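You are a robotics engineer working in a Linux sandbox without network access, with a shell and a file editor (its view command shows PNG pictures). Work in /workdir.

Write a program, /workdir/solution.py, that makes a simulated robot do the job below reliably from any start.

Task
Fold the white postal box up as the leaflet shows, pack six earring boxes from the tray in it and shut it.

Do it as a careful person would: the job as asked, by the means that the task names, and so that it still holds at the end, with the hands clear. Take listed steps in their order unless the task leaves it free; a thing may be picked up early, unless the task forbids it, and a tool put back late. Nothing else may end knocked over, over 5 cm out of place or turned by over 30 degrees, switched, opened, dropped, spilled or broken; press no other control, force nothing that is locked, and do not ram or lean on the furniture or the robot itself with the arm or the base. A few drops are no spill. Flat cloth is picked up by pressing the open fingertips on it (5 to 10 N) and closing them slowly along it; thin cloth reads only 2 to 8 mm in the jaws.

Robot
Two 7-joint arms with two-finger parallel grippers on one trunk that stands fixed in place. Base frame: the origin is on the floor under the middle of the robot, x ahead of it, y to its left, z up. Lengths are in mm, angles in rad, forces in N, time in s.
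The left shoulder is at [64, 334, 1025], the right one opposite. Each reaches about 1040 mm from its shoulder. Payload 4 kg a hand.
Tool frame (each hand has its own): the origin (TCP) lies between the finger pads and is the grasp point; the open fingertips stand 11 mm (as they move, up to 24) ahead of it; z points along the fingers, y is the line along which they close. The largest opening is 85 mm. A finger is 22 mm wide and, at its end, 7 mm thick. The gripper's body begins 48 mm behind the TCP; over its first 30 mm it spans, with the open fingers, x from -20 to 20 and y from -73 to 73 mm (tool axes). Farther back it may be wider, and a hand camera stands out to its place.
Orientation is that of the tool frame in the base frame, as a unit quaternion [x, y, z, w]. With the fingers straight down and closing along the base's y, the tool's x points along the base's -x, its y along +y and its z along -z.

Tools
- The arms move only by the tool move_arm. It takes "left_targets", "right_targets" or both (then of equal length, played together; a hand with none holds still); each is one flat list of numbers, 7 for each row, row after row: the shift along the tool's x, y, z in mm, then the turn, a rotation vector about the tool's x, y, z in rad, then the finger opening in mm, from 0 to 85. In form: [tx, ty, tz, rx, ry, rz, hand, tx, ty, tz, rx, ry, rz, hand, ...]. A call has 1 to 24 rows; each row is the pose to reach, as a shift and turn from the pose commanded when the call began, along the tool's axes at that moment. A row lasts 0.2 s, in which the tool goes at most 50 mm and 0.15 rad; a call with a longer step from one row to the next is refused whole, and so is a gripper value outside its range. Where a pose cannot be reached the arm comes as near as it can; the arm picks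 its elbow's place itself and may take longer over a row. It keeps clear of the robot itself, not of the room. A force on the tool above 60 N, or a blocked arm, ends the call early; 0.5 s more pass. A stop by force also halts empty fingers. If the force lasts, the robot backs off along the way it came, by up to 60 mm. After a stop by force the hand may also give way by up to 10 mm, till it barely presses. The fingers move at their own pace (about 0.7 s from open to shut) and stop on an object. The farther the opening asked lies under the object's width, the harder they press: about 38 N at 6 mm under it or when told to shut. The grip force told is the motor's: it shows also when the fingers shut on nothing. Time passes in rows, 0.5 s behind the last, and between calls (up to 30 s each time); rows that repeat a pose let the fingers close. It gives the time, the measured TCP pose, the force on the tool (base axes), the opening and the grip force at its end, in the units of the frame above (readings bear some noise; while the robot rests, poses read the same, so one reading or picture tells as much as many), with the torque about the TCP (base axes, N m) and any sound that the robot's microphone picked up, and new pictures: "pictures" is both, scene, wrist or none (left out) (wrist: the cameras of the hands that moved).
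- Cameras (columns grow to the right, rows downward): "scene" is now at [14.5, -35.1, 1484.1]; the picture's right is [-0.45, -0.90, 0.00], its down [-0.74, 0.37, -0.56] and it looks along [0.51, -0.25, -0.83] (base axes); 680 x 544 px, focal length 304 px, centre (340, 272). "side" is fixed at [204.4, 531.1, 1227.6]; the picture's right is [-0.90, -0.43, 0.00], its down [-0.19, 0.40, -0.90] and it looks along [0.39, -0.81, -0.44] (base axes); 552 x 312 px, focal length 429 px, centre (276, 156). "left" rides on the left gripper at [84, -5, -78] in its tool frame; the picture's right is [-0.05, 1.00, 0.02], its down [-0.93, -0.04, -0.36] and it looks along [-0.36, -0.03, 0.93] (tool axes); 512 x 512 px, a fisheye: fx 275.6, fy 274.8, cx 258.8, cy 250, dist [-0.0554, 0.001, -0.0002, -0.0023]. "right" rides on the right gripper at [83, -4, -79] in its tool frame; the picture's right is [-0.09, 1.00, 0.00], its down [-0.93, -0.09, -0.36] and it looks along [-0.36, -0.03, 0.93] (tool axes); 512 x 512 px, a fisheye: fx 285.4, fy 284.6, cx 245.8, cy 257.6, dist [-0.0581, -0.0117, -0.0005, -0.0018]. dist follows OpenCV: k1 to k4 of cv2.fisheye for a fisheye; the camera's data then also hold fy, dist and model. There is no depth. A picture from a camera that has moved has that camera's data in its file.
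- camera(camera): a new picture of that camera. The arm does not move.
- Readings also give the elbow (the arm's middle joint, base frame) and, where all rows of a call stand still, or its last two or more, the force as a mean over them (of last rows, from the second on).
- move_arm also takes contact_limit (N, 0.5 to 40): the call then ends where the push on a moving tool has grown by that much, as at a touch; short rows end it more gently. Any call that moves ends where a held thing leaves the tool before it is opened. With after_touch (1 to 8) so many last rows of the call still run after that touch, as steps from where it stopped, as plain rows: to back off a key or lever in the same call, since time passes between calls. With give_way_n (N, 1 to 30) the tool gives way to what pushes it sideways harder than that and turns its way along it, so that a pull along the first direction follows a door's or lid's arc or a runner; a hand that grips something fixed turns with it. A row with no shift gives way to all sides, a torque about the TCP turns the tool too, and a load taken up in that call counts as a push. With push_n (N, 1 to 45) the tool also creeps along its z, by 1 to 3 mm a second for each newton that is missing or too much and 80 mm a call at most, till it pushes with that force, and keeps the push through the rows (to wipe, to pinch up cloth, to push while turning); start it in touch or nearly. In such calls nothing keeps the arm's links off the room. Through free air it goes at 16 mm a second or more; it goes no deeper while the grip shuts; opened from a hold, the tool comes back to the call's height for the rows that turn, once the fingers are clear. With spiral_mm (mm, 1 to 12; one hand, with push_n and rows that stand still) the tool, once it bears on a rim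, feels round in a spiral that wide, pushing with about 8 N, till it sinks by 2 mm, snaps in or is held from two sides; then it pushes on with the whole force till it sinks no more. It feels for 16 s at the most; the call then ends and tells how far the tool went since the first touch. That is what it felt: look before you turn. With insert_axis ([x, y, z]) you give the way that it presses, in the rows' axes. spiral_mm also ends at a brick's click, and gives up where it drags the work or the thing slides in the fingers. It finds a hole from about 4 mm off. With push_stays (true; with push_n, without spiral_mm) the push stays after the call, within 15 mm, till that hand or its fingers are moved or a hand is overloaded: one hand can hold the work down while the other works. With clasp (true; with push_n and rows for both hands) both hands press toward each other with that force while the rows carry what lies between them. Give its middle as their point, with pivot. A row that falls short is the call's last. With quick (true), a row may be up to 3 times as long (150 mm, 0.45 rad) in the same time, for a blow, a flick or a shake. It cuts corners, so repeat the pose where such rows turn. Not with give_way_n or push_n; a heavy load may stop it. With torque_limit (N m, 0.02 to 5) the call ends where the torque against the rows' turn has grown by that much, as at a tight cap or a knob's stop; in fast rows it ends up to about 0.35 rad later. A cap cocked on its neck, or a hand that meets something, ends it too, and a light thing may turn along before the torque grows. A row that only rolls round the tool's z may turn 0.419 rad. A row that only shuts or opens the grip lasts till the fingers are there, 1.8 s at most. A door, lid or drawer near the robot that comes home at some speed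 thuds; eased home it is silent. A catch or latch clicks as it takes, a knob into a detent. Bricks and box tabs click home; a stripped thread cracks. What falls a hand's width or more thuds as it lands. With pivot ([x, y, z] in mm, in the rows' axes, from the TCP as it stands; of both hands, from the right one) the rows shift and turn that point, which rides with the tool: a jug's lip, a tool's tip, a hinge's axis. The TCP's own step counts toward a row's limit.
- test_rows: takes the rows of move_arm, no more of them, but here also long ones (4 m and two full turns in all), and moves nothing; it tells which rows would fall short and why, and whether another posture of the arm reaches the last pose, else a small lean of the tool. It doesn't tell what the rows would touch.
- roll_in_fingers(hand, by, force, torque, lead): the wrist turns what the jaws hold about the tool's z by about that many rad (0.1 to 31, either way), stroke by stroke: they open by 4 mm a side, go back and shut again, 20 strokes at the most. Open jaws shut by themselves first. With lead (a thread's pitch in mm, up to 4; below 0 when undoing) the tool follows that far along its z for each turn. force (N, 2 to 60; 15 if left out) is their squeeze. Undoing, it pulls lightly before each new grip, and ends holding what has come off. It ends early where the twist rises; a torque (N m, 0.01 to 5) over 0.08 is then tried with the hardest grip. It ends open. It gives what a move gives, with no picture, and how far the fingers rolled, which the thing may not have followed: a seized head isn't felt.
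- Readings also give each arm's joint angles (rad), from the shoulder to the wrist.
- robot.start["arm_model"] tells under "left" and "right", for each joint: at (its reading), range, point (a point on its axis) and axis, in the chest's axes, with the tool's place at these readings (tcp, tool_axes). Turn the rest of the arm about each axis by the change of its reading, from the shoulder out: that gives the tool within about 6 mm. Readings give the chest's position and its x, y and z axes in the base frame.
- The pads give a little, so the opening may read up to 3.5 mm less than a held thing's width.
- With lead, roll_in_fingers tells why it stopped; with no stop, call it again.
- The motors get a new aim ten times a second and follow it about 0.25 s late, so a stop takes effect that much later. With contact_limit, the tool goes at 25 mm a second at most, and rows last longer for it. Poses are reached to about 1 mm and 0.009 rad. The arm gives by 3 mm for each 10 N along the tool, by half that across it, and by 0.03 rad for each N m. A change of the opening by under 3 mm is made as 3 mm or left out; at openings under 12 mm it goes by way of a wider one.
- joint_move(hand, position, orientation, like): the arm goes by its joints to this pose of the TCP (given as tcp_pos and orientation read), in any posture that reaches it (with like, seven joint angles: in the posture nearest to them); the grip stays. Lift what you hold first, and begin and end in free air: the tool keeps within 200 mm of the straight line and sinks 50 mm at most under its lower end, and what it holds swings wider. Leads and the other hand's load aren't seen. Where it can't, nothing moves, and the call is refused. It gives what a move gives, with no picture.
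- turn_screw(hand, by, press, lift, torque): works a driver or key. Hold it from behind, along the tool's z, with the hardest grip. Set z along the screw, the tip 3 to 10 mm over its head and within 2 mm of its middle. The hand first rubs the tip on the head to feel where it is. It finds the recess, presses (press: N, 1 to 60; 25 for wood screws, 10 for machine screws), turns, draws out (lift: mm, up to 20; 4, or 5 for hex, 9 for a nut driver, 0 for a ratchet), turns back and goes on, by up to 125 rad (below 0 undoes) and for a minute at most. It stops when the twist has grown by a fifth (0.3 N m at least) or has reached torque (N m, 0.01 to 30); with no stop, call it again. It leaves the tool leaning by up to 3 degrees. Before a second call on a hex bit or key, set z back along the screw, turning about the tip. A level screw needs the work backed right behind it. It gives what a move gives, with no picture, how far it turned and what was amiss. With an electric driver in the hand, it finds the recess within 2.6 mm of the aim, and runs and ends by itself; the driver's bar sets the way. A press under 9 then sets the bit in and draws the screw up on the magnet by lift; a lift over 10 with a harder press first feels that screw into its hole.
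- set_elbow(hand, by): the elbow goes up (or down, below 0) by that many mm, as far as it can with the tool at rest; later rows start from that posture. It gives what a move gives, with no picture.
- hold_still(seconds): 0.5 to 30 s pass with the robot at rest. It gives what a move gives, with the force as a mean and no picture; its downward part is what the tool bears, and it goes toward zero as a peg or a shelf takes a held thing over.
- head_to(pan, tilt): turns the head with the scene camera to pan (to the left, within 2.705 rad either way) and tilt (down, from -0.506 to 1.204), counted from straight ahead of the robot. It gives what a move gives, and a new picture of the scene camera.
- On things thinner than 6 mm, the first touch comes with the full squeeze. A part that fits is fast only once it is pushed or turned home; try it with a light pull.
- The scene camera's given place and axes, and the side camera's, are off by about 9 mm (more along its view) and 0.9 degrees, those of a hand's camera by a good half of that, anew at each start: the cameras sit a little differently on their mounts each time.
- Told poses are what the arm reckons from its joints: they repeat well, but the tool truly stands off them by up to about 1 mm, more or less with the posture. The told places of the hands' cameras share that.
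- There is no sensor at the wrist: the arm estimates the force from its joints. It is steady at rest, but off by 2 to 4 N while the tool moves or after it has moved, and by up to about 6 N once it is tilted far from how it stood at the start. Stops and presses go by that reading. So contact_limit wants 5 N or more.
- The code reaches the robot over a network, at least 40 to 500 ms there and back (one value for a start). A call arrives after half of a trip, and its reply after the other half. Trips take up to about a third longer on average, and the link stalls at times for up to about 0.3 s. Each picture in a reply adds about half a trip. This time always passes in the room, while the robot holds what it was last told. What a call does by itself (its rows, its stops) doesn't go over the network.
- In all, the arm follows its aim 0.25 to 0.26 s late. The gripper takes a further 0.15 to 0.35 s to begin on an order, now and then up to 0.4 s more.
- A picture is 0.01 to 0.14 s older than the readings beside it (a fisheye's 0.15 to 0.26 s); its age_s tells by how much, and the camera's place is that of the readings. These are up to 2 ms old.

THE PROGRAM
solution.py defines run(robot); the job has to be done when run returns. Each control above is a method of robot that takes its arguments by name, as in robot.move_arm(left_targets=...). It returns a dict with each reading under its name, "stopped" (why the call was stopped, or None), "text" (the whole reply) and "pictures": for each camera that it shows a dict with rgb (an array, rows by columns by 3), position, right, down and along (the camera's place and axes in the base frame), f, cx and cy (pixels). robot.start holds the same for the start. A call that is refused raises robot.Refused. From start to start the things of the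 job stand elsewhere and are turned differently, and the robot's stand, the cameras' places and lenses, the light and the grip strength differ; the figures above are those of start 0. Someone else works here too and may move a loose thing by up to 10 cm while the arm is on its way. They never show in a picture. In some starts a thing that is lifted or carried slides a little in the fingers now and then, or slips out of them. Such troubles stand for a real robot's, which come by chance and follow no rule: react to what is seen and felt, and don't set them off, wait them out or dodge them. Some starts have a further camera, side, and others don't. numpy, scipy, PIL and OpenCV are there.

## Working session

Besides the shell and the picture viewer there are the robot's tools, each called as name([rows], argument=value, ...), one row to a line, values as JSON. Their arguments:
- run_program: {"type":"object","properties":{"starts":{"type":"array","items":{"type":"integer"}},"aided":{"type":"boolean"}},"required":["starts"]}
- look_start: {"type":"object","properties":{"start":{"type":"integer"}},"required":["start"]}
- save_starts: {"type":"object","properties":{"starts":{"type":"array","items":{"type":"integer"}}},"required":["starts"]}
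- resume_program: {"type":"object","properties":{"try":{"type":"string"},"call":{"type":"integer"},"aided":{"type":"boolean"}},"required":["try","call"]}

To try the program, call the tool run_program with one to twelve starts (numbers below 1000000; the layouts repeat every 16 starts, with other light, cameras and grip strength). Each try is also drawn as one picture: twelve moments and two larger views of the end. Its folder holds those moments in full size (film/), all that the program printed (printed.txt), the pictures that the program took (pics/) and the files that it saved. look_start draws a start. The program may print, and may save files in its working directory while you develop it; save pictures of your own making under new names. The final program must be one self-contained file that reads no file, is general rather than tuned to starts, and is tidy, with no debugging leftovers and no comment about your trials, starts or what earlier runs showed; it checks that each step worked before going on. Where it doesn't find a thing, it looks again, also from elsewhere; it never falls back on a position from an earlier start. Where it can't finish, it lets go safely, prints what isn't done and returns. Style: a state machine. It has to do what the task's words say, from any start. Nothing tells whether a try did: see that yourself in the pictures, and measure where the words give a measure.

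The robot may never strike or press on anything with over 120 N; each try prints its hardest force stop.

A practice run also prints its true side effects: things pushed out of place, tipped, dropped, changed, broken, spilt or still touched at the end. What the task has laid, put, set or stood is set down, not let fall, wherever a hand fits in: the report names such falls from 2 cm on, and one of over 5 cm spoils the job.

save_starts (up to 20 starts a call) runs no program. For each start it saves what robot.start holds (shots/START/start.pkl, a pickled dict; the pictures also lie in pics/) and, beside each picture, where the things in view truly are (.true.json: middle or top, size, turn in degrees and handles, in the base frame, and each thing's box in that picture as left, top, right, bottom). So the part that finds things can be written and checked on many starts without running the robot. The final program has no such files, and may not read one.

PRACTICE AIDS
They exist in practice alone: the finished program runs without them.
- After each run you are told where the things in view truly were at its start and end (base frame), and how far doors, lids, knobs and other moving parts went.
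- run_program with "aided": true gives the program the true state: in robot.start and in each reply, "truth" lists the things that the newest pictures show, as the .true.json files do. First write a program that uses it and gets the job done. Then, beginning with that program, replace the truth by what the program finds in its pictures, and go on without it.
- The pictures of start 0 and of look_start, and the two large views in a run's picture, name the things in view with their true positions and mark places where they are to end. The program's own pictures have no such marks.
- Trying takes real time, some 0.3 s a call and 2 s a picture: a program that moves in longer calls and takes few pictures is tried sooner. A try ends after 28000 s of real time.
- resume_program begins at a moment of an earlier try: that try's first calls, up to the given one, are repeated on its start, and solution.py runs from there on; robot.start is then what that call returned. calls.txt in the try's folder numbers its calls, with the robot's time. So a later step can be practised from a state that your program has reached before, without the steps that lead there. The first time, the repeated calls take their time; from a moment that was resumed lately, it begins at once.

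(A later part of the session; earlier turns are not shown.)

View /tmp/m.png

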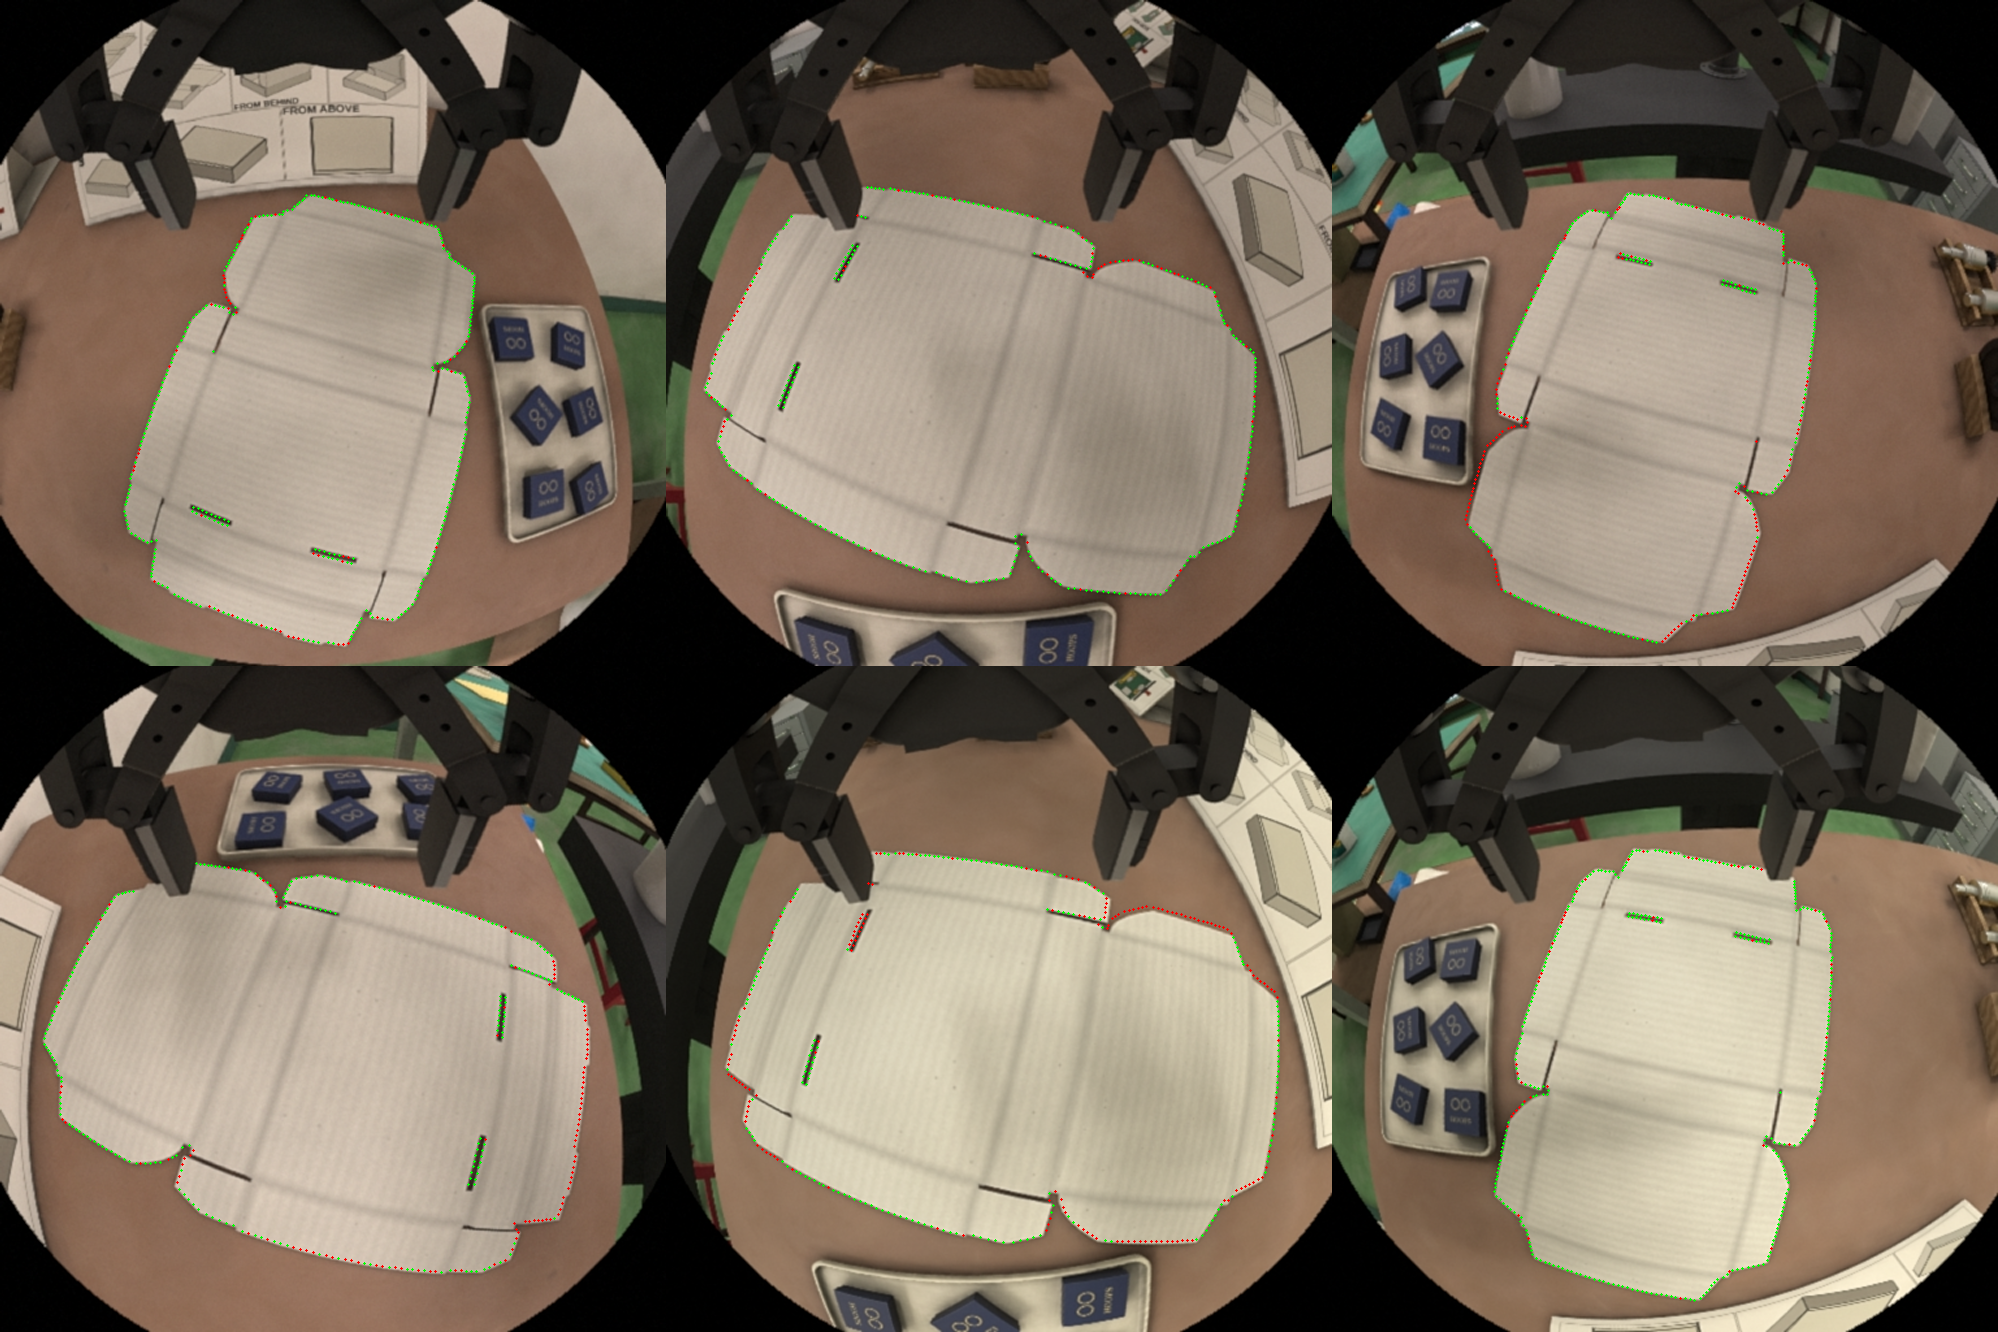

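```bash
cd /workdir; ls . dev runs; cat dev/lib1.py; cat dev/e2.py
```

```text
.:
dev
pics
runs
shots
solution.py
start0

dev:
devlib.py
e1.py
e2.py
e3.py
last.sh
lib0.py
lib1.py
mont.py
p0_head.py
p1_model.py
p2_vision.py
t1.py
vis0.py

runs:
002_start1
003_start1
004_start1
005_start1
006_start1
007_start1
008_start1
009_start1
010_start0
010_start3
010_start4
010_start7
import math
import numpy as np
import cv2
from scipy.spatial.transform import Rotation as Rot
np.set_printoptions(suppress=True, precision=2, linewidth=200)

def unit(v):
    v = np.asarray(v, float)
    return v / np.linalg.norm(v)

def rot(axis, deg):
    return Rot.from_rotvec(unit(axis) * math.radians(deg)).as_matrix()

X, Y, Z = np.eye(3)
FLIP = np.diag([1., -1., -1.])
HANDS = ('left', 'right')

def reach(g):
    return math.sqrt(57.5 ** 2 - (37 - (85 - g) / 2) ** 2) - 33.

def ori(az, lx, ly):
    """camera azimuth, lean of the hand's body toward x and y (degrees)"""
    return Rot.from_rotvec(np.radians([-ly, lx, 0.])).as_matrix() @ rot(Z, az) @ FLIP

def unori(R, near):
    up = -R[:, 2]
    h = math.hypot(up[0], up[1])
    l = math.degrees(math.atan2(h, up[2])) * up[:2] / max(h, 1e-9)
    x = Rot.from_rotvec(np.radians([-l[1], l[0], 0.])).as_matrix().T @ R[:, 0]
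    az = math.degrees(math.atan2(x[1], x[0]))
    return az + 360 * round((near - az) / 360), l[0], l[1]

# a pose is [x, y, z, az, lx, ly, gap]; xyz is the middle between the finger ends
def tcp(q):
    R = ori(*q[3:6])
    return np.array(q[:3], float) - R[:, 2] * reach(q[6]), R

class Arms:
    def __init__(s, robot):
        s.r = robot
        s.last = robot.start
        s.q = {}
        for h in HANDS:
            j = s.last[h + '_joint angles']
            p = s.last[h + '_tcp_pos']
            near = math.degrees(math.atan2(p[1] - (334 if h == 'left' else -334), p[0] - 64) + (-j[6] if h == 'left' else j[6]))
            s.q[h] = np.array([0, 0, 0, near, 0, 0, min(85., s.last[h + '_finger_gap'])])
            s.sync(h)
        s.n = 0
    def meas(s, h):
        R = Rot.from_quat(s.last[h + '_orientation']).as_matrix()
        g = s.q[h][6]
        return np.r_[np.array(s.last[h + '_tcp_pos']) + R[:, 2] * reach(g), unori(R, s.q[h][3]), g]
    def force(s, h):
        return np.array(s.last[h + '_ft_force'], float)
    def sync(s, h):
        s.q[h] = s.meas(h)
    def rows(s, paths, **kw):
        a = {}
        for h, path in paths.items():
            flat = []
            p0, R0 = tcp(s.q[h])
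            for q in path:
                p, R = tcp(q)
                flat += list(R0.T @ (p - p0)) + list(Rot.from_matrix(R0.T @ R).as_rotvec()) + [q[6]]
            a[h + '_targets'] = [float(v) for v in flat]
        kw.setdefault('pictures', 'none')
        s.last = s.r.move_arm(**a, **kw)
        s.n += 1
        for h, path in paths.items():
            s.q[h] = np.array(path[-1], float)
            if s.last['stopped'] or 'push_n' in kw or np.linalg.norm((s.meas(h) - s.q[h])[:3]) > 15:
                s.sync(h)
        
        extra = [l for l in s.last['text'].split('\n') if not l.startswith(('time', 'left_', 'right_', 'chest', 'head', 'left joints', 'right joints'))]
        if extra: print('   note:', [e[:150] for e in extra])
        return s.last
    def go(s, left=None, right=None, step=45., turn=0.14, **kw):
        ways = {h: np.atleast_2d(np.array(w, float)) for h, w in (('left', left), ('right', right)) if w is not None}
        cur = {h: s.q[h] for h in ways}
        paths = {h: [] for h in ways}
        for i in range(max(len(w) for w in ways.values())):
            nxt = {h: w[min(i, len(w) - 1)] for h, w in ways.items()}
            n = 1
            for h in ways:
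                d = nxt[h] - cur[h]
                ang = math.radians(np.linalg.norm(d[3:6]))
                n = max(n, math.ceil((np.linalg.norm(d[:3]) + 25 * ang + abs(reach(nxt[h][6]) - reach(cur[h][6]))) / step), math.ceil(ang / turn))
            for h in ways:
                paths[h] += [cur[h] + (nxt[h] - cur[h]) * k / n for k in range(1, n + 1)]
            cur = nxt
        n = len(next(iter(paths.values())))
        pics = kw.pop('pictures', 'none')
        for i in range(0, n, 24):
            r = s.rows({h: p[i:i + 24] for h, p in paths.items()}, pictures=pics if i + 24 >= n else 'none', **kw)
            if r['stopped']: break
        return s.last
    def by(s, h, d, **kw):
        q = s.q[h].copy(); q[:len(d)] += d
        return s.go(**{h: q}, **kw)
    def show(s, tag='', hs=HANDS):
        t = f'[{s.n}] {tag} t={s.last["time"]}'
        for h in HANDS:
            if h[0] not in [k[0] for k in hs]: continue
            m = s.meas(h)
            t += f' | {h[0]} {m[:3].round(1)} e={(m - s.q[h])[:3].round(1)} f={s.force(h).round(1)} g={s.last[h + "_finger_gap"]}'
        print(t)
    def truth(s, *keys):
        T = s.last.get('truth', [])
        print('     ', '; '.join(t['name'][17:] + ' ' + (str(t['now']) if 'now' in t else str(t.get('centre')) + str(t.get('yaw')) + ' ' + str(t.get('tilt'))) for t in T if t['name'].startswith('white') and 'inside' not in t['name'] and (abs(t.get('now', 1)) > 0.3)))
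def run(robot):
    A = Arms(robot)
    cx, cy, z0 = 412, -138, 737
    A.go(left=[cx, 100, 950, 90, 0, 0, 50], right=[cx, -300, 950, -90, 0, 0, 0])
    A.go(left=[cx, cy + 150, z0 + 10, 90, 0, 0, 50], right=[cx, cy - 40, z0 + 12, -90, 0, -15, 0])
    A.by('right', [0, 0, -30], contact_limit=6)
    A.go(right=[A.q['right']] * 5, push_n=35, push_stays=True); A.show('press r')
    A.by('left', [0, 0, -30], contact_limit=6)
    zt = A.meas('left')[2]
    A.go(left=[cx, cy + 128.5 + 11 + 2, zt, 90, 0, 0, 50], step=5)
    def P(a, r, pre=0, up=0):
        t = math.radians(a)
        return [cx, cy + 91.5 + r * math.cos(t) + 1.5 * math.sin(t) + 11 - pre, zt + 1.5 + r * math.sin(t) - 1.5 * math.cos(t) + up, 90, 0, 0, 50]
    A.go(left=[P(0, 37, 10), P(10, 37, 10, 2), P(18, 37, 9, 2)], step=4); A.show('s1', 'l'); A.truth()
    A.go(left=[P(18, 37, -5), P(0, 37, -5)], step=8); A.show('rel', 'l'); A.truth()
    A.go(left=[P(0, 37, 8), P(15, 37, 8, -3), P(30, 37, 7, -4)], step=4); A.show('s2', 'l'); A.truth()
    A.go(left=[P(45, 37, 6, -6), P(60, 37, 4, -6), P(75, 37, 3, -8), P(90, 28, 3)], step=4, pictures='wrist'); A.show('', 'l'); A.truth()
    def cyc(top, hold=0):
        A.go(left=[P(a, 28) for a in list(range(90, top, 15)) + [top]], step=8, pictures='wrist'); A.show(f'top {top}', 'l'); A.truth()
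        if hold: A.last = robot.hold_still(seconds=hold); A.show('held', 'l'); A.truth()
        A.go(left=[P(a, 28) for a in list(range(top, 90, -15)) + [90]] + [P(90, 28, -25)], step=8); A.show('back', 'l'); A.truth()
    cyc(125); cyc(125); cyc(125, 20); cyc(145); cyc(160); cyc(175); cyc(185); cyc(195)
    A.by('left', [0, 0, 0], pictures='both'); A.show(); A.truth()
```

```bash
cd /workdir/dev; cat p0_head.py p1_model.py p2_vision.py devlib.py t1.py
```

```text
"""Fold a postal box from its flat blank, pack six earring boxes in it and shut it."""
import math

import cv2
import numpy as np
from scipy.spatial.transform import Rotation

HANDS = ('left', 'right')
X, Y, Z = np.eye(3)


def unit(v):
    v = np.asarray(v, float)
    return v / np.linalg.norm(v)


def turn(axis, degrees):
    return Rotation.from_rotvec(np.radians(degrees) * np.asarray(axis, float)).as_matrix()


def heading(degrees):
    return np.array([math.cos(math.radians(degrees)), math.sin(math.radians(degrees))])


def wrap(degrees, half=180.):
    return (degrees + half) % (2 * half) - half


# ---------------------------------------------------------------- the box
# Box axes: u from the floor's middle toward the lid, v to the left, w up from the table.

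CARD = 3.0


def mirrored(half):
    return half + [(u, -v) for u, v in reversed(half)]


def blank_panels():
    """name: (parent, point on the crease, crease axis, outline on the flat blank)."""
    panels = {
        'floor': (None, None, None, mirrored([(-69, 91.5), (69, 91.5)])),
        'front': ('floor', (-69, 0), Y, mirrored([(-106, 92.7), (-69, 92.7)])),
        'top': ('front', (-106, 0), Y, mirrored([(-112, 88.5), (-106, 88.5)])),
        'inner': ('top', (-112, 0), Y, mirrored([(-146.5, 33.5), (-149.5, 35), (-149.5, 65.5), (-146.5, 67),
                                                 (-146.5, 86), (-112, 88.5)])),
        'back': ('floor', (69, 0), -Y, mirrored([(69, 92.7), (106, 92.7)])),
        'lid': ('back', (106, 0), -Y, mirrored([(106, 88), (235, 88)])),
        'tuck': ('lid', (235, 0), -Y, mirrored([(235, 82), (264, 71.3)])),
    }
    for hand, s in zip(HANDS, (1, -1)):
        def sided(points):
            return [(u, s * v) for u, v in points[::s]]
        panels[hand + ' side'] = ('floor', (0, s * 91.5), s * X,
                                  sided([(-66, 91.5), (-66, 128.5), (66, 128.5), (66, 91.5)]))
        panels[hand + ' front ear'] = (hand + ' side', (-66, 0), Y,
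                                       sided([(-112, 94), (-112, 117), (-92, 127), (-66, 127), (-66, 94)]))
        panels[hand + ' back ear'] = (hand + ' side', (66, 0), -Y,
                                      sided([(66, 94), (66, 127), (90, 127), (110, 117), (110, 94)]))
        panels[hand + ' wing'] = ('lid', (0, s * 88), s * X,
                                  sided([(113, 88), (114, 95), (122, 105), (144, 117), (217, 117), (228, 88)]))
    return {k: (p, c, a, np.array(o, float)) for k, (p, c, a, o) in panels.items()}


PANELS = blank_panels()
SLOTS = [np.array([(-65.3, s * 32), (-65.3, s * 68.5), (-61.2, s * 68.5), (-61.2, s * 32)][::-s], float) for s in (1, -1)]


def within(outline, points):
    """Which of the 2-D points lie inside the outline."""
    a, b = outline, np.roll(outline, -1, 0)
    x, y = points[..., 0, None], points[..., 1, None]
    cross = (a[:, 1] > y) != (b[:, 1] > y)
    at = a[:, 0] + (y - a[:, 1]) * (b[:, 0] - a[:, 0]) / np.where(a[:, 1] == b[:, 1], 1, b[:, 1] - a[:, 1])
    return (cross & (x < at)).sum(-1) % 2 == 1


def outline_samples(spacing=4.):
    """Points along each panel's cut edges and creases: name -> (points, outward normals, is a cut edge)."""
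    samples = {}
    for name, (_, _, _, outline) in PANELS.items():
        points, normals = [], []
        for ring in [outline] + (SLOTS if name == 'floor' else []):
            for a, b in zip(ring, np.roll(ring, -1, 0)):
                length = np.linalg.norm(b - a)
                if length > 6:
                    along = (b - a) / length
                    for t in np.linspace(3, length - 3, max(1, round((length - 6) / spacing) + 1)):
                        points.append(a + t * along)
                        normals.append([-along[1], along[0]])
        points, normals = np.array(points), np.array(normals)
        joined = np.zeros(len(points), bool)
        for other, (_, _, _, ring) in PANELS.items():
            if other != name:
                joined |= within(ring, points + 0.5 * normals)
        samples[name] = points, normals, ~joined
    return samples


SAMPLES = outline_samples()


class Box:
    """Where the box is (x, y, z of the table, yaw of u, tip over the back crease) and how far each crease is folded."""

    def __init__(self, **values):
        self.values = dict.fromkeys(['x', 'y', 'z', 'yaw', 'tip'] + list(PANELS)[1:], 0.)
        self.values.update(values)

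    def __getitem__(self, name):
        return self.values[name]

    def changed(self, changes):
        return Box(**{**self.values, **changes})

    def at(self, u, v, w=0.):
        return np.array([self['x'], self['y'], self['z']]) + turn(Z, self['yaw']) @ [u, v, w]

    def local(self, point):
        return turn(Z, -self['yaw']) @ (np.asarray(point) - self.at(0, 0))

    def frames(self):
        """name -> (R, t), which take a point of the flat blank's middle plane to the base frame."""
        frames = {}
        for name, (parent, crease, axis, _) in PANELS.items():
            if parent is None:
                (R, t), crease, axis, angle = (turn(Z, self['yaw']), self.at(0, 0, CARD / 2)), (69, 0), Y, self['tip']
            else:
                (R, t), angle = frames[parent], self[name]
            fold, pivot = turn(axis, angle), np.array([*crease, 0.])
            frames[name] = R @ fold, t + R @ (pivot - fold @ pivot)
        return frames

    def point(self, name, u, v, off=0.):
        R, t = self.frames()[name]
        return R @ [u, v, off] + t

    def hits(self, eye, points, skip=None):
        """For each point, the share of the way from the eye to it at which the ray first meets card."""
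        first = np.full(len(points), np.inf)
        for name, (R, t) in self.frames().items():
            if name == skip:
                continue
            e, p = (eye - t) @ R, (points - t) @ R
            for face in (-CARD / 2, CARD / 2):
                share = (face - e[2]) / np.where(p[:, 2] == e[2], 1e-9, p[:, 2] - e[2])
                met = (share > 0) & within(PANELS[name][3], e[:2] + share[:, None] * (p[:, :2] - e[:2]))
                first = np.where(met, np.minimum(first, share), first)
        return first


# ---------------------------------------------------------------- seeing

class View:
    """One picture with its camera. mount is the camera's own error: a shift (mm) and a turn (degrees)."""

    def __init__(self, picture, name, mount=None, hands=()):
        self.name, self.data, self.hands = name, picture, hands
        self.rgb = np.asarray(picture['rgb'], np.float32)
        self.told = np.array(picture['position'], float)
        self.axes = Rotation.from_matrix(np.array([picture['right'], picture['down'], picture['along']]).T).as_matrix()
        self.remount(np.zeros(6) if mount is None else mount)
        smooth = cv2.GaussianBlur(self.rgb, (0, 0), 0.7)
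        self.light = smooth.min(2)

    def remount(self, mount):
        self.mount = np.array(mount, float)
        self.eye = self.told + self.axes @ self.mount[:3]
        self.R = self.axes @ turn(self.mount[3:], 1.)

    def project(self, points):
        d, c = (np.asarray(points, float) - self.eye) @ self.R, self.data
        r = np.hypot(d[..., 0], d[..., 1]) + 1e-9
        angle = np.arctan2(r, d[..., 2])
        if 'dist' in c:
            bent = angle * np.polyval(list(c['dist'])[::-1] + [1.], angle ** 2)
        else:
            bent = np.tan(np.minimum(angle, 1.3))
        bent = np.where(angle > 1.25, 9., bent) / r
        return np.stack([c['cx'] + c['f'] * bent * d[..., 0], c['cy'] + c.get('fy', c['f']) * bent * d[..., 1]], -1)

    def covers(self, pixels, margin=6):
        h, w = self.light.shape
        inside = (pixels > margin).all(-1) & (pixels < (w - margin, h - margin)).all(-1)
        if 'dist' in self.data:
            inside &= np.linalg.norm(pixels - (self.data['cx'], self.data['cy']), axis=-1) < 1.0 * self.data['f'] - margin
        return inside

    def unhidden(self, points):
        """Which points no hand or arm hides."""
        clear = np.ones(points.shape[:-1], bool)
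        way = points - self.eye
        for middle, R, half in self.hands:
            e, d = (self.eye - middle) @ R, way @ R
            d = np.where(np.abs(d) < 1e-9, 1e-9, d)
            a, b = (-half - e) / d, (half - e) / d
            enter, leave = np.minimum(a, b).max(-1), np.maximum(a, b).min(-1)
            clear &= ~((enter < leave) & (enter > 0) & (enter < 1))
        return clear

    def sample(self, image, pixels):
        pixels = pixels.astype(np.float32)
        return cv2.remap(image, pixels[..., 0], pixels[..., 1], cv2.INTER_LINEAR, borderMode=cv2.BORDER_REPLICATE)


def hand_solids(tcp, R, gap, elbow=None):
    """Boxes (middle, axes, half sizes) that enclose a hand and, given its elbow, its arm."""
    tip = finger_reach(gap)
    parts = [((0, 0, -110), (42, 48, 62)), ((0, 0, -70), (22, 76, 30))]
    for s in (1, -1):
        parts += [((0, s * (gap / 2 + 7), tip - 20), (13, 9, 22)),
                  ((0, s * (gap / 2 + 16), tip - 52), (22, 28, 20))]
    if elbow is not None:
        parts += [((65, 0, -105), (50, 52, 38)), ((0, 0, -260), (55, 55, 110))]
    solids = [(tcp + R @ middle, R, np.array(half, float)) for middle, half in parts]
    if elbow is not None:
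        wrist = tcp - 310 * R[:, 2]
        along = unit(np.array(elbow) - wrist)
        across = unit(np.cross(along, [0.1, 0.2, 1.]))
        solids.append(((wrist + elbow) / 2, np.array([across, np.cross(along, across), along]).T, np.array([60, 60, 220.])))
    return solids


def finger_reach(gap):
    """How far the finger ends stand ahead of the TCP."""
    return math.sqrt(57.5 ** 2 - (gap / 2 - 5.5) ** 2) - 33.


def visible_edges(box, view, panels):
    """Outline points that the view should show with the table or a dark cut edge beyond them."""
    found = []
    frames = box.frames()
    for name in panels:
        R, t = frames[name]
        points, normals, cut = SAMPLES[name]
        facing = (view.eye - t) @ R[:, 2]
        flat = np.c_[points, np.full(len(points), math.copysign(CARD / 2, facing))]
        P, N = flat @ R.T + t, np.c_[normals, np.zeros(len(points))] @ R.T
        sight = view.eye - P
        distance = np.linalg.norm(sight, axis=1)
        good = view.covers(view.project(P)) & (abs(facing) / distance > 0.25)
        for probe in (P - 3 * N, P + 3 * N):
            good &= view.unhidden(probe)
        good &= box.hits(view.eye, P - 2.5 * N, skip=name) > 0.99
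        beyond = box.hits(view.eye, P + 2.5 * N, skip=name)
        edge_shows = cut & ((sight * N).sum(1) / distance > 0.45) & (beyond > 0.99)
        good &= np.isinf(beyond) | edge_shows
        pixels = view.project(P)
        along = view.project(P + np.cross(R[:, 2], N)) - pixels
        across = along[:, ::-1] * (1, -1) / (np.linalg.norm(along, axis=1, keepdims=True) + 1e-9)
        across *= np.sign(((view.project(P + N) - pixels) * across).sum(1, keepdims=True))
        if good.any():
            found.append((name, flat[good], pixels[good], across[good]))
    return found


def find_edges(view, pixels, across, span):
    """Where, within span pixels across the expected edge, white card ends; and whether it does."""
    steps = np.arange(-span - 3, span + 3.01, 0.5)
    light = view.sample(view.light, pixels[:, None] + steps[None, :, None] * across[:, None])
    fall = (light[:, :-4] - light[:, 4:])[:, 3:-3]
    steps = steps[5:-5]
    best = np.argmax(fall[:, 1:-1] * (1 - 0.4 * (steps[1:-1] / span) ** 2), 1) + 1
    rows = np.arange(len(best))
    a, b, c = fall[rows, best - 1], fall[rows, best], fall[rows, best + 1]
    shift = steps[best] + 0.25 * (a - c) / np.minimum(a - 2 * b + c, -1e-6)
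    real = (b >= a) & (b >= c) & (b > 8) & (b > 0.1 * light[rows, best + 2])
    return pixels + np.where(real, shift, 0)[:, None] * across, real


def fit_box(box, views, free, panels=None, spans=(8, 4, 2.5), remount=False):
    """Move the free values (name: how far they may be off) till the outline lies on the pictures' edges.

    Gives the box and the share of its expected outline that was found. With remount the cameras' mounts move too.
    """
    names = list(free)
    cameras = sorted({view.name for view in views}) if remount else []
    loose = np.array([free[n] for n in names] + [5, 5, 5, 0.6, 0.6, 0.6] * len(cameras), float)
    prior = np.array([box[n] for n in names] + [0.] * 6 * len(cameras))
    x = np.r_[prior[:len(names)], [v for c in cameras for v in next(w for w in views if w.name == c).mount]]

    def apply(x):
        for view in views if remount else ():
            at = len(names) + 6 * cameras.index(view.name)
            view.remount(x[at:at + 6])
        return box.changed(dict(zip(names, x)))

    def misses(x):
        frames = apply(x).frames()
        return np.concatenate([((view.project(flat @ frames[name][0].T + frames[name][1]) - seen) * across).sum(1)
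                               for view, name, flat, seen, across in matches])

    for span in spans:
        matches, expected, now = [], 0, apply(x)
        for view in views:
            for name, flat, pixels, across in visible_edges(now, view, panels or PANELS):
                seen, real = find_edges(view, pixels, across, span)
                matches.append((view, name, flat[real], seen[real], across[real]))
                expected += len(real)
        if sum(len(m[2]) for m in matches) < 8:
            return box, 0.
        for step in range(4):
            miss = misses(x)
            if step % 2 == 0:
                slope = np.array([(misses(x + 0.01 * e) - miss) / 0.01 for e in np.eye(len(x))]).T
            weight = 1 / (1 + (miss / (span / 4)) ** 2) ** 2
            x = x - np.linalg.solve(slope.T @ (weight[:, None] * slope) + np.diag(4 / loose ** 2),
                                    slope.T @ (weight * miss) + 4 * (x - prior) / loose ** 2)
    miss = misses(x)
    fit_box.debug = matches, miss
    return apply(x), float((np.abs(miss) < 1.5).sum() / expected)


import pickle, json, time
for f in ('p0_head','p1_model','p2_vision'): exec(open(f'/workdir/dev/{f}.py').read())
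np.set_printoptions(suppress=True, precision=2, linewidth=200)
def view_of(reply, name, mount=None):
    solids=[]
    for h in HANDS:
        solids+=hand_solids(np.array(reply[h+'_tcp_pos']),Rotation.from_quat(reply[h+'_orientation']).as_matrix(),reply[h+'_finger_gap'],None if h==name else reply[h+'_elbow'])
    return View(reply['pictures'][name],name,mount,solids)
def draw(box, view, s=2, panels=None):
    im=cv2.resize(view.rgb.astype(np.uint8),None,fx=s,fy=s,interpolation=cv2.INTER_CUBIC)
    for name,flat,px,ac in visible_edges(box,view,panels or PANELS):
        seen,real=find_edges(view,px,ac,2.5)
        ok=real&(np.linalg.norm(seen-px,axis=1)<1.5)
        for p,r in zip(px,ok): cv2.circle(im,tuple(int(round((v+0.5)*s-0.5)) for v in p),1,(0,255,0) if r else (255,0,0),-1)
    return im[::-1,::-1] if 'dist' in view.data else im
def save(ims,path='/tmp/m.png',cols=3):
    h=max(i.shape[0] for i in ims);w=max(i.shape[1] for i in ims);cols=min(cols,len(ims))
    W=np.zeros((h*((len(ims)+cols-1)//cols),w*cols,3),np.uint8)
    for k,i in enumerate(ims): W[(k//cols)*h:(k//cols)*h+i.shape[0],(k%cols)*w:(k%cols)*w+i.shape[1]]=i
    cv2.imwrite(path,W[:,:,::-1])
exec(open('devlib.py').read())
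res={}
for i in (0,3,4,7):
    d=pickle.load(open(f'../runs/010_start{i}/survey.pkl','rb'))
    T=[t for t in d['start']['truth'] if t['name']=='white postal box'][0]
    views=[view_of(r,tag) for tag,r in d['views'] if tag in HANDS]
    box=Box(x=T['centre'][0],y=T['centre'][1],z=T['foot_top_z'][0],yaw=T['yaw']+90)
    t0=time.time()
    b,q=fit_box(box,views,dict(x=20,y=20,z=20,yaw=5),spans=(14,8,4,2.5,2.5),remount=True)
    m,miss=fit_box.debug
    print(i,T['centre'],T['yaw']+90,T['foot_top_z'],[round(b[k],2) for k in ('x','y','z','yaw')],round(q,2),np.median(abs(miss)).round(2),views[0].mount,views[-1].mount,round(time.time()-t0,1))
    k=0
    for view,name,flat,seen,across in m:
        R,t=b.frames()[name]; P=flat@R.T+t
        mm=miss[k:k+len(flat)];k+=len(flat)
        pts,nr,_=SAMPLES[name]
        for f,p,a,e in zip(flat,P,across,mm):
            j=np.argmin(np.linalg.norm(pts-f[:2],axis=1))
            sc=(view.project(p+R@[*nr[j],0])-view.project(p))@a
            res.setdefault((name.replace('left ','').replace('right ',''),round(nr[j][0],2),round(nr[j][1]*np.sign(f[1]),2), round(f[:2]@nr[j],1)),[]).append(-e/sc)
    if i==0: save([draw(b,v,1.3) for v in views[:6]])
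for k,v in sorted(res.items()): print(k,len(v),np.median(v).round(2),np.std(v).round(2))
```

View /workdir/start0/pics/000_scene.png

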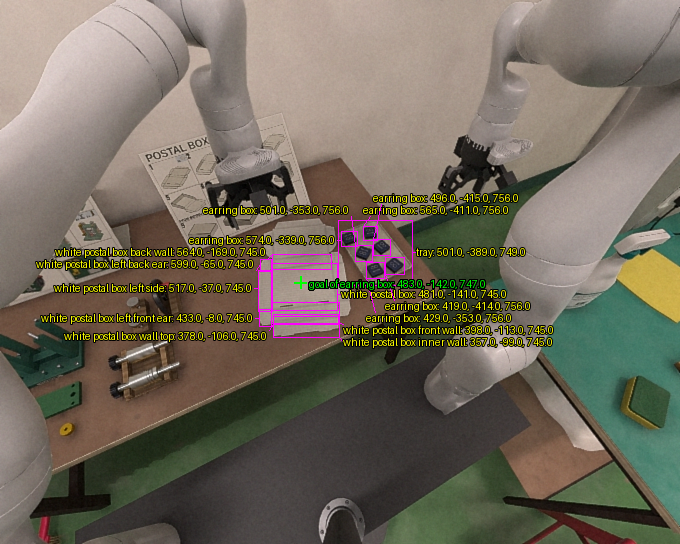

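```bash
cd /workdir; ls runs/010_start0 runs/010_start0/pics pics shots/1 shots/1/pics; cat dev/mont.py; cat dev/e3.py; cat shots/1/pics/000_scene.true.json | head -c 5000
```

```text
pics:

runs/010_start0:
calls.txt
film
film.png
pics
printed.txt
solution.py
survey.pkl

runs/010_start0/pics:
000_left.json
000_left.png
000_right.json
000_right.png
000_scene.json
000_scene.png
000_side.json
000_side.png
001_left.json
001_left.png
001_right.json
001_right.png
002_scene.json
002_scene.png
003_left.json
003_left.png
005_left.json
005_left.png
006_left.json
006_left.png
008_left.json
008_left.png
009_left.json
009_left.png
009_right.json
009_right.png
011_right.json
011_right.png
012_right.json
012_right.png
014_right.json
014_right.png
015_right.json
015_right.png

shots/1:
pics
start.pkl

shots/1/pics:
000_left.json
000_left.png
000_left.true.json
000_right.json
000_right.png
000_right.true.json
000_scene.json
000_scene.png
000_scene.true.json
000_side.json
000_side.png
000_side.true.json
import sys, glob
from PIL import Image, ImageDraw
def mont(files, out='/tmp/m.png', cols=3, scale=1.0, rot=False, crop=None):
    ims=[]
    for f in files:
        im=Image.open(f).convert('RGB')
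        if crop: im=im.crop(crop)
        if rot: im=im.rotate(180)
        if scale!=1: im=im.resize((int(im.width*scale),int(im.height*scale)),Image.LANCZOS)
        ImageDraw.Draw(im).text((4,4),f.split('/')[-1],fill=(255,255,0))
        ims.append(im)
    w=max(i.width for i in ims);h=max(i.height for i in ims)
    cols=min(cols,len(ims))
    W=Image.new('RGB',(w*cols,h*((len(ims)+cols-1)//cols)))
    for k,im in enumerate(ims): W.paste(im,((k%cols)*w,(k//cols)*h))
    W.save(out)
if __name__=='__main__':
    import argparse
    a=argparse.ArgumentParser();a.add_argument('f',nargs='+');a.add_argument('-c',type=int,default=3);a.add_argument('-s',type=float,default=1);a.add_argument('-r',action='store_true');a.add_argument('-o',default='/tmp/m.png');a.add_argument('-k',type=int,nargs=4)
    a=a.parse_args();mont(a.f,a.o,a.c,a.s,a.r,a.k)
import pickle
def run(robot):
    A = Arms(robot)
    out = {'start': {k: v for k, v in robot.start.items() if k != 'pictures'}, 'views': []}
    def keep(tag):
        out['views'].append((tag, A.last))
    print(A.q)
    A.go(left=[420, 260, 1060, -180, 0, 0, 85], right=[400, -380, 1060, -180, 0, 0, 85], pictures='wrist'); keep('park')
    A.last = robot.head_to(pan=-0.12, tilt=0.98); keep('scene')
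    T = [t for t in A.last['truth'] if t['name'] == 'white postal box'][0]
    a = math.radians(T['yaw'] + 90)
    c = np.array(T['centre'][:2]) + 57 * np.array([math.cos(a), math.sin(a)])
    z = 740
    def view(h, az, H, back=30):
        d = np.array([math.cos(math.radians(az)), math.sin(math.radians(az))])
        A.go(**{h: [*(c - back * d), z + H, az, 0, 0, 85]}, pictures='wrist'); keep(h); A.show('', h[0])
    view('left', -180, 190); view('left', -90, 120); view('left', 0, 190); view('left', 90, 120)
    A.go(left=[420, 280, 1000, 90, 0, 0, 85], right=[450, -330, 1000, -90, 0, 0, 85], pictures='wrist'); keep('park2')
    view('right', -90, 120); view('right', 0, 190); view('right', 90, 120); view('right', 180, 190)
    pickle.dump(out, open('survey.pkl', 'wb'))
{"time_s": 0.0, "things": [{"name": "white postal box", "centre": [412.0, -138.0, 739.0], "size": [183.0, 138.0, 3.0], "yaw": -90.0, "tilt": 0, "foot_top_z": [737.0, 740.0], "box": [301, 247, 369, 298]}, {"name": "earring box", "centre": [409.0, -324.0, 749.0], "size": [39.0, 39.0, 16.0], "yaw": -1.0, "tilt": 0, "foot_top_z": [741.0, 757.0], "box": [380, 248, 396, 262]}, {"name": "white postal box inside", "top": [414.0, -138.0, 740.0], "size": [156.0, 101.0], "yaw": -90.0}, {"name": "earring box", "centre": [477.0, -338.0, 749.0], "size": [39.0, 39.0, 16.0], "yaw": 33.0, "tilt": 0, "foot_top_z": [741.0, 757.0], "box": [375, 230, 391, 245]}, {"name": "earring box", "centre": [410.0, -404.0, 749.0], "size": [39.0, 39.0, 16.0], "yaw": 84.0, "tilt": 0, "foot_top_z": [741.0, 757.0], "box": [401, 241, 417, 255]}, {"name": "earring box", "centre": [473.0, -401.0, 749.0], "size": [39.0, 39.0, 16.0], "yaw": -71.0, "tilt": 0, "foot_top_z": [741.0, 757.0], "box": [392, 227, 408, 242]}, {"name": "earring box", "centre":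 [570.0, -402.0, 749.0], "size": [39.0, 39.0, 16.0], "yaw": -66.0, "tilt": 0, "foot_top_z": [741.0, 757.0], "box": [381, 207, 396, 221]}, {"name": "earring box", "centre": [556.0, -318.0, 749.0], "size": [39.0, 39.0, 16.0], "yaw": 87.0, "tilt": 0, "foot_top_z": [741.0, 757.0], "box": [362, 216, 376, 229]}, {"name": "white postal box left side", "centre": [412.0, -28.0, 739.0], "moves": "turns", "axis": [1.0, 0.01, 0.0], "pivot": [412.0, -47.0, 739.0], "now": 0.0, "shut_open": [90.0, 0.0], "box": [291, 263, 313, 301]}, {"name": "white postal box left front ear", "centre": [323.0, -29.0, 739.0], "handles": [[307.0, -37.0, 739.0]], "moves": "turns", "axis": [-0.01, 1.0, 0.0], "pivot": [346.0, -28.0, 739.0], "now": 0.0, "shut_open": [90.0, 0.0], "box": [302, 298, 317, 314]}, {"name": "white postal box left back ear", "centre": [499.0, -28.0, 739.0], "handles": [[514.0, -36.0, 739.0]], "moves": "turns", "axis": [0.01, -1.0, 0.0], "pivot": [478.0, -27.0, 739.0], "now": 0.0, "shut_open": [90.0, 0.0], "box": [289, 253, 300, 266]}, {"name": "white postal box front wall", "centre": [325.0, -139.0, 739.0], "moves": "turns", "axis": [-0.01, 1.0, 0.0], "pivot": [343.0, -139.0, 739.0], "now": -0.0, "shut_open": [90.0, 0.0], "box": [313, 281, 374, 310]}, {"name": "white postal box wall top", "centre": [303.0, -139.0, 739.0], "moves": "turns", "axis": [-0.01, 1.0, 0.0], "pivot": [306.0, -139.0, 739.0], "now": -0.0, "shut_open": [90.0, 0.0], "box": [318, 291, 373, 311]}, {"name": "white postal box inner wall", "centre": [281.0, -139.0, 739.0], "handles": [[271.0, -139.0, 739.0]], "moves": "turns", "axis": [-0.01, 1.0, 0.0], "pivot": [300.0, -139.0, 739.0], "now": 0.0, "shut_open": [90.0, 0.0], "box": [319, 293, 377, 322]}, {"name": "white postal box back wall", "centre": [500.0, -138.0,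 739.0], "moves": "turns", "axis": [0.01, -1.0, 0.0], "pivot": [482.0, -138.0, 739.0], "now": -0.0, "shut_open": [90.0, 0.0], "box": [298, 239, 353, 262]}, {"name": "white postal box left lid wing", "centre": [585.0, -37.0, 739.0], "handles": [[592.0, -29.0, 739.0]], "moves": "turns", "axis": [1.0, 0.01, 0.0], "pivot": [582.0, -50.0, 739.0], "now": 0.0, "shut_open": [90.0, 0.0], "box": [284, 231, 299, 252]}]}
```

View /workdir/start0/pics/000_left.png

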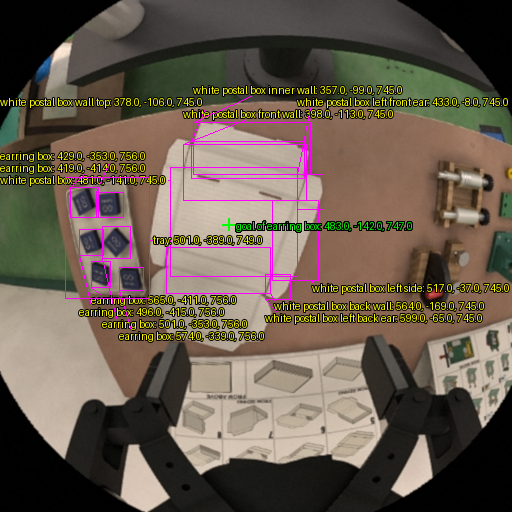

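```bash
cd /workdir; ls runs/002_start1/pics; python dev/mont.py -r -c 3 -s 0.8 runs/002_start1/pics/0*_{left,right}.png
```

```text
000_left.json
000_left.png
000_right.json
000_right.png
000_scene.json
000_scene.png
000_side.json
000_side.png
001_left.json
001_left.png
002_left.json
002_left.png
003_left.json
003_left.png
004_left.json
004_left.png
006_left.json
006_left.png
007_left.json
007_left.png
008_left.json
008_left.png
010_left.json
010_left.png
011_left.json
011_left.png
012_left.json
012_left.png
014_left.json
014_left.png
015_left.json
015_left.png
016_left.json
016_left.png
018_left.json
018_left.png
019_left.json
019_left.png
019_scene.json
019_scene.png
020_left.json
020_left.png
020_scene.json
020_scene.png
```

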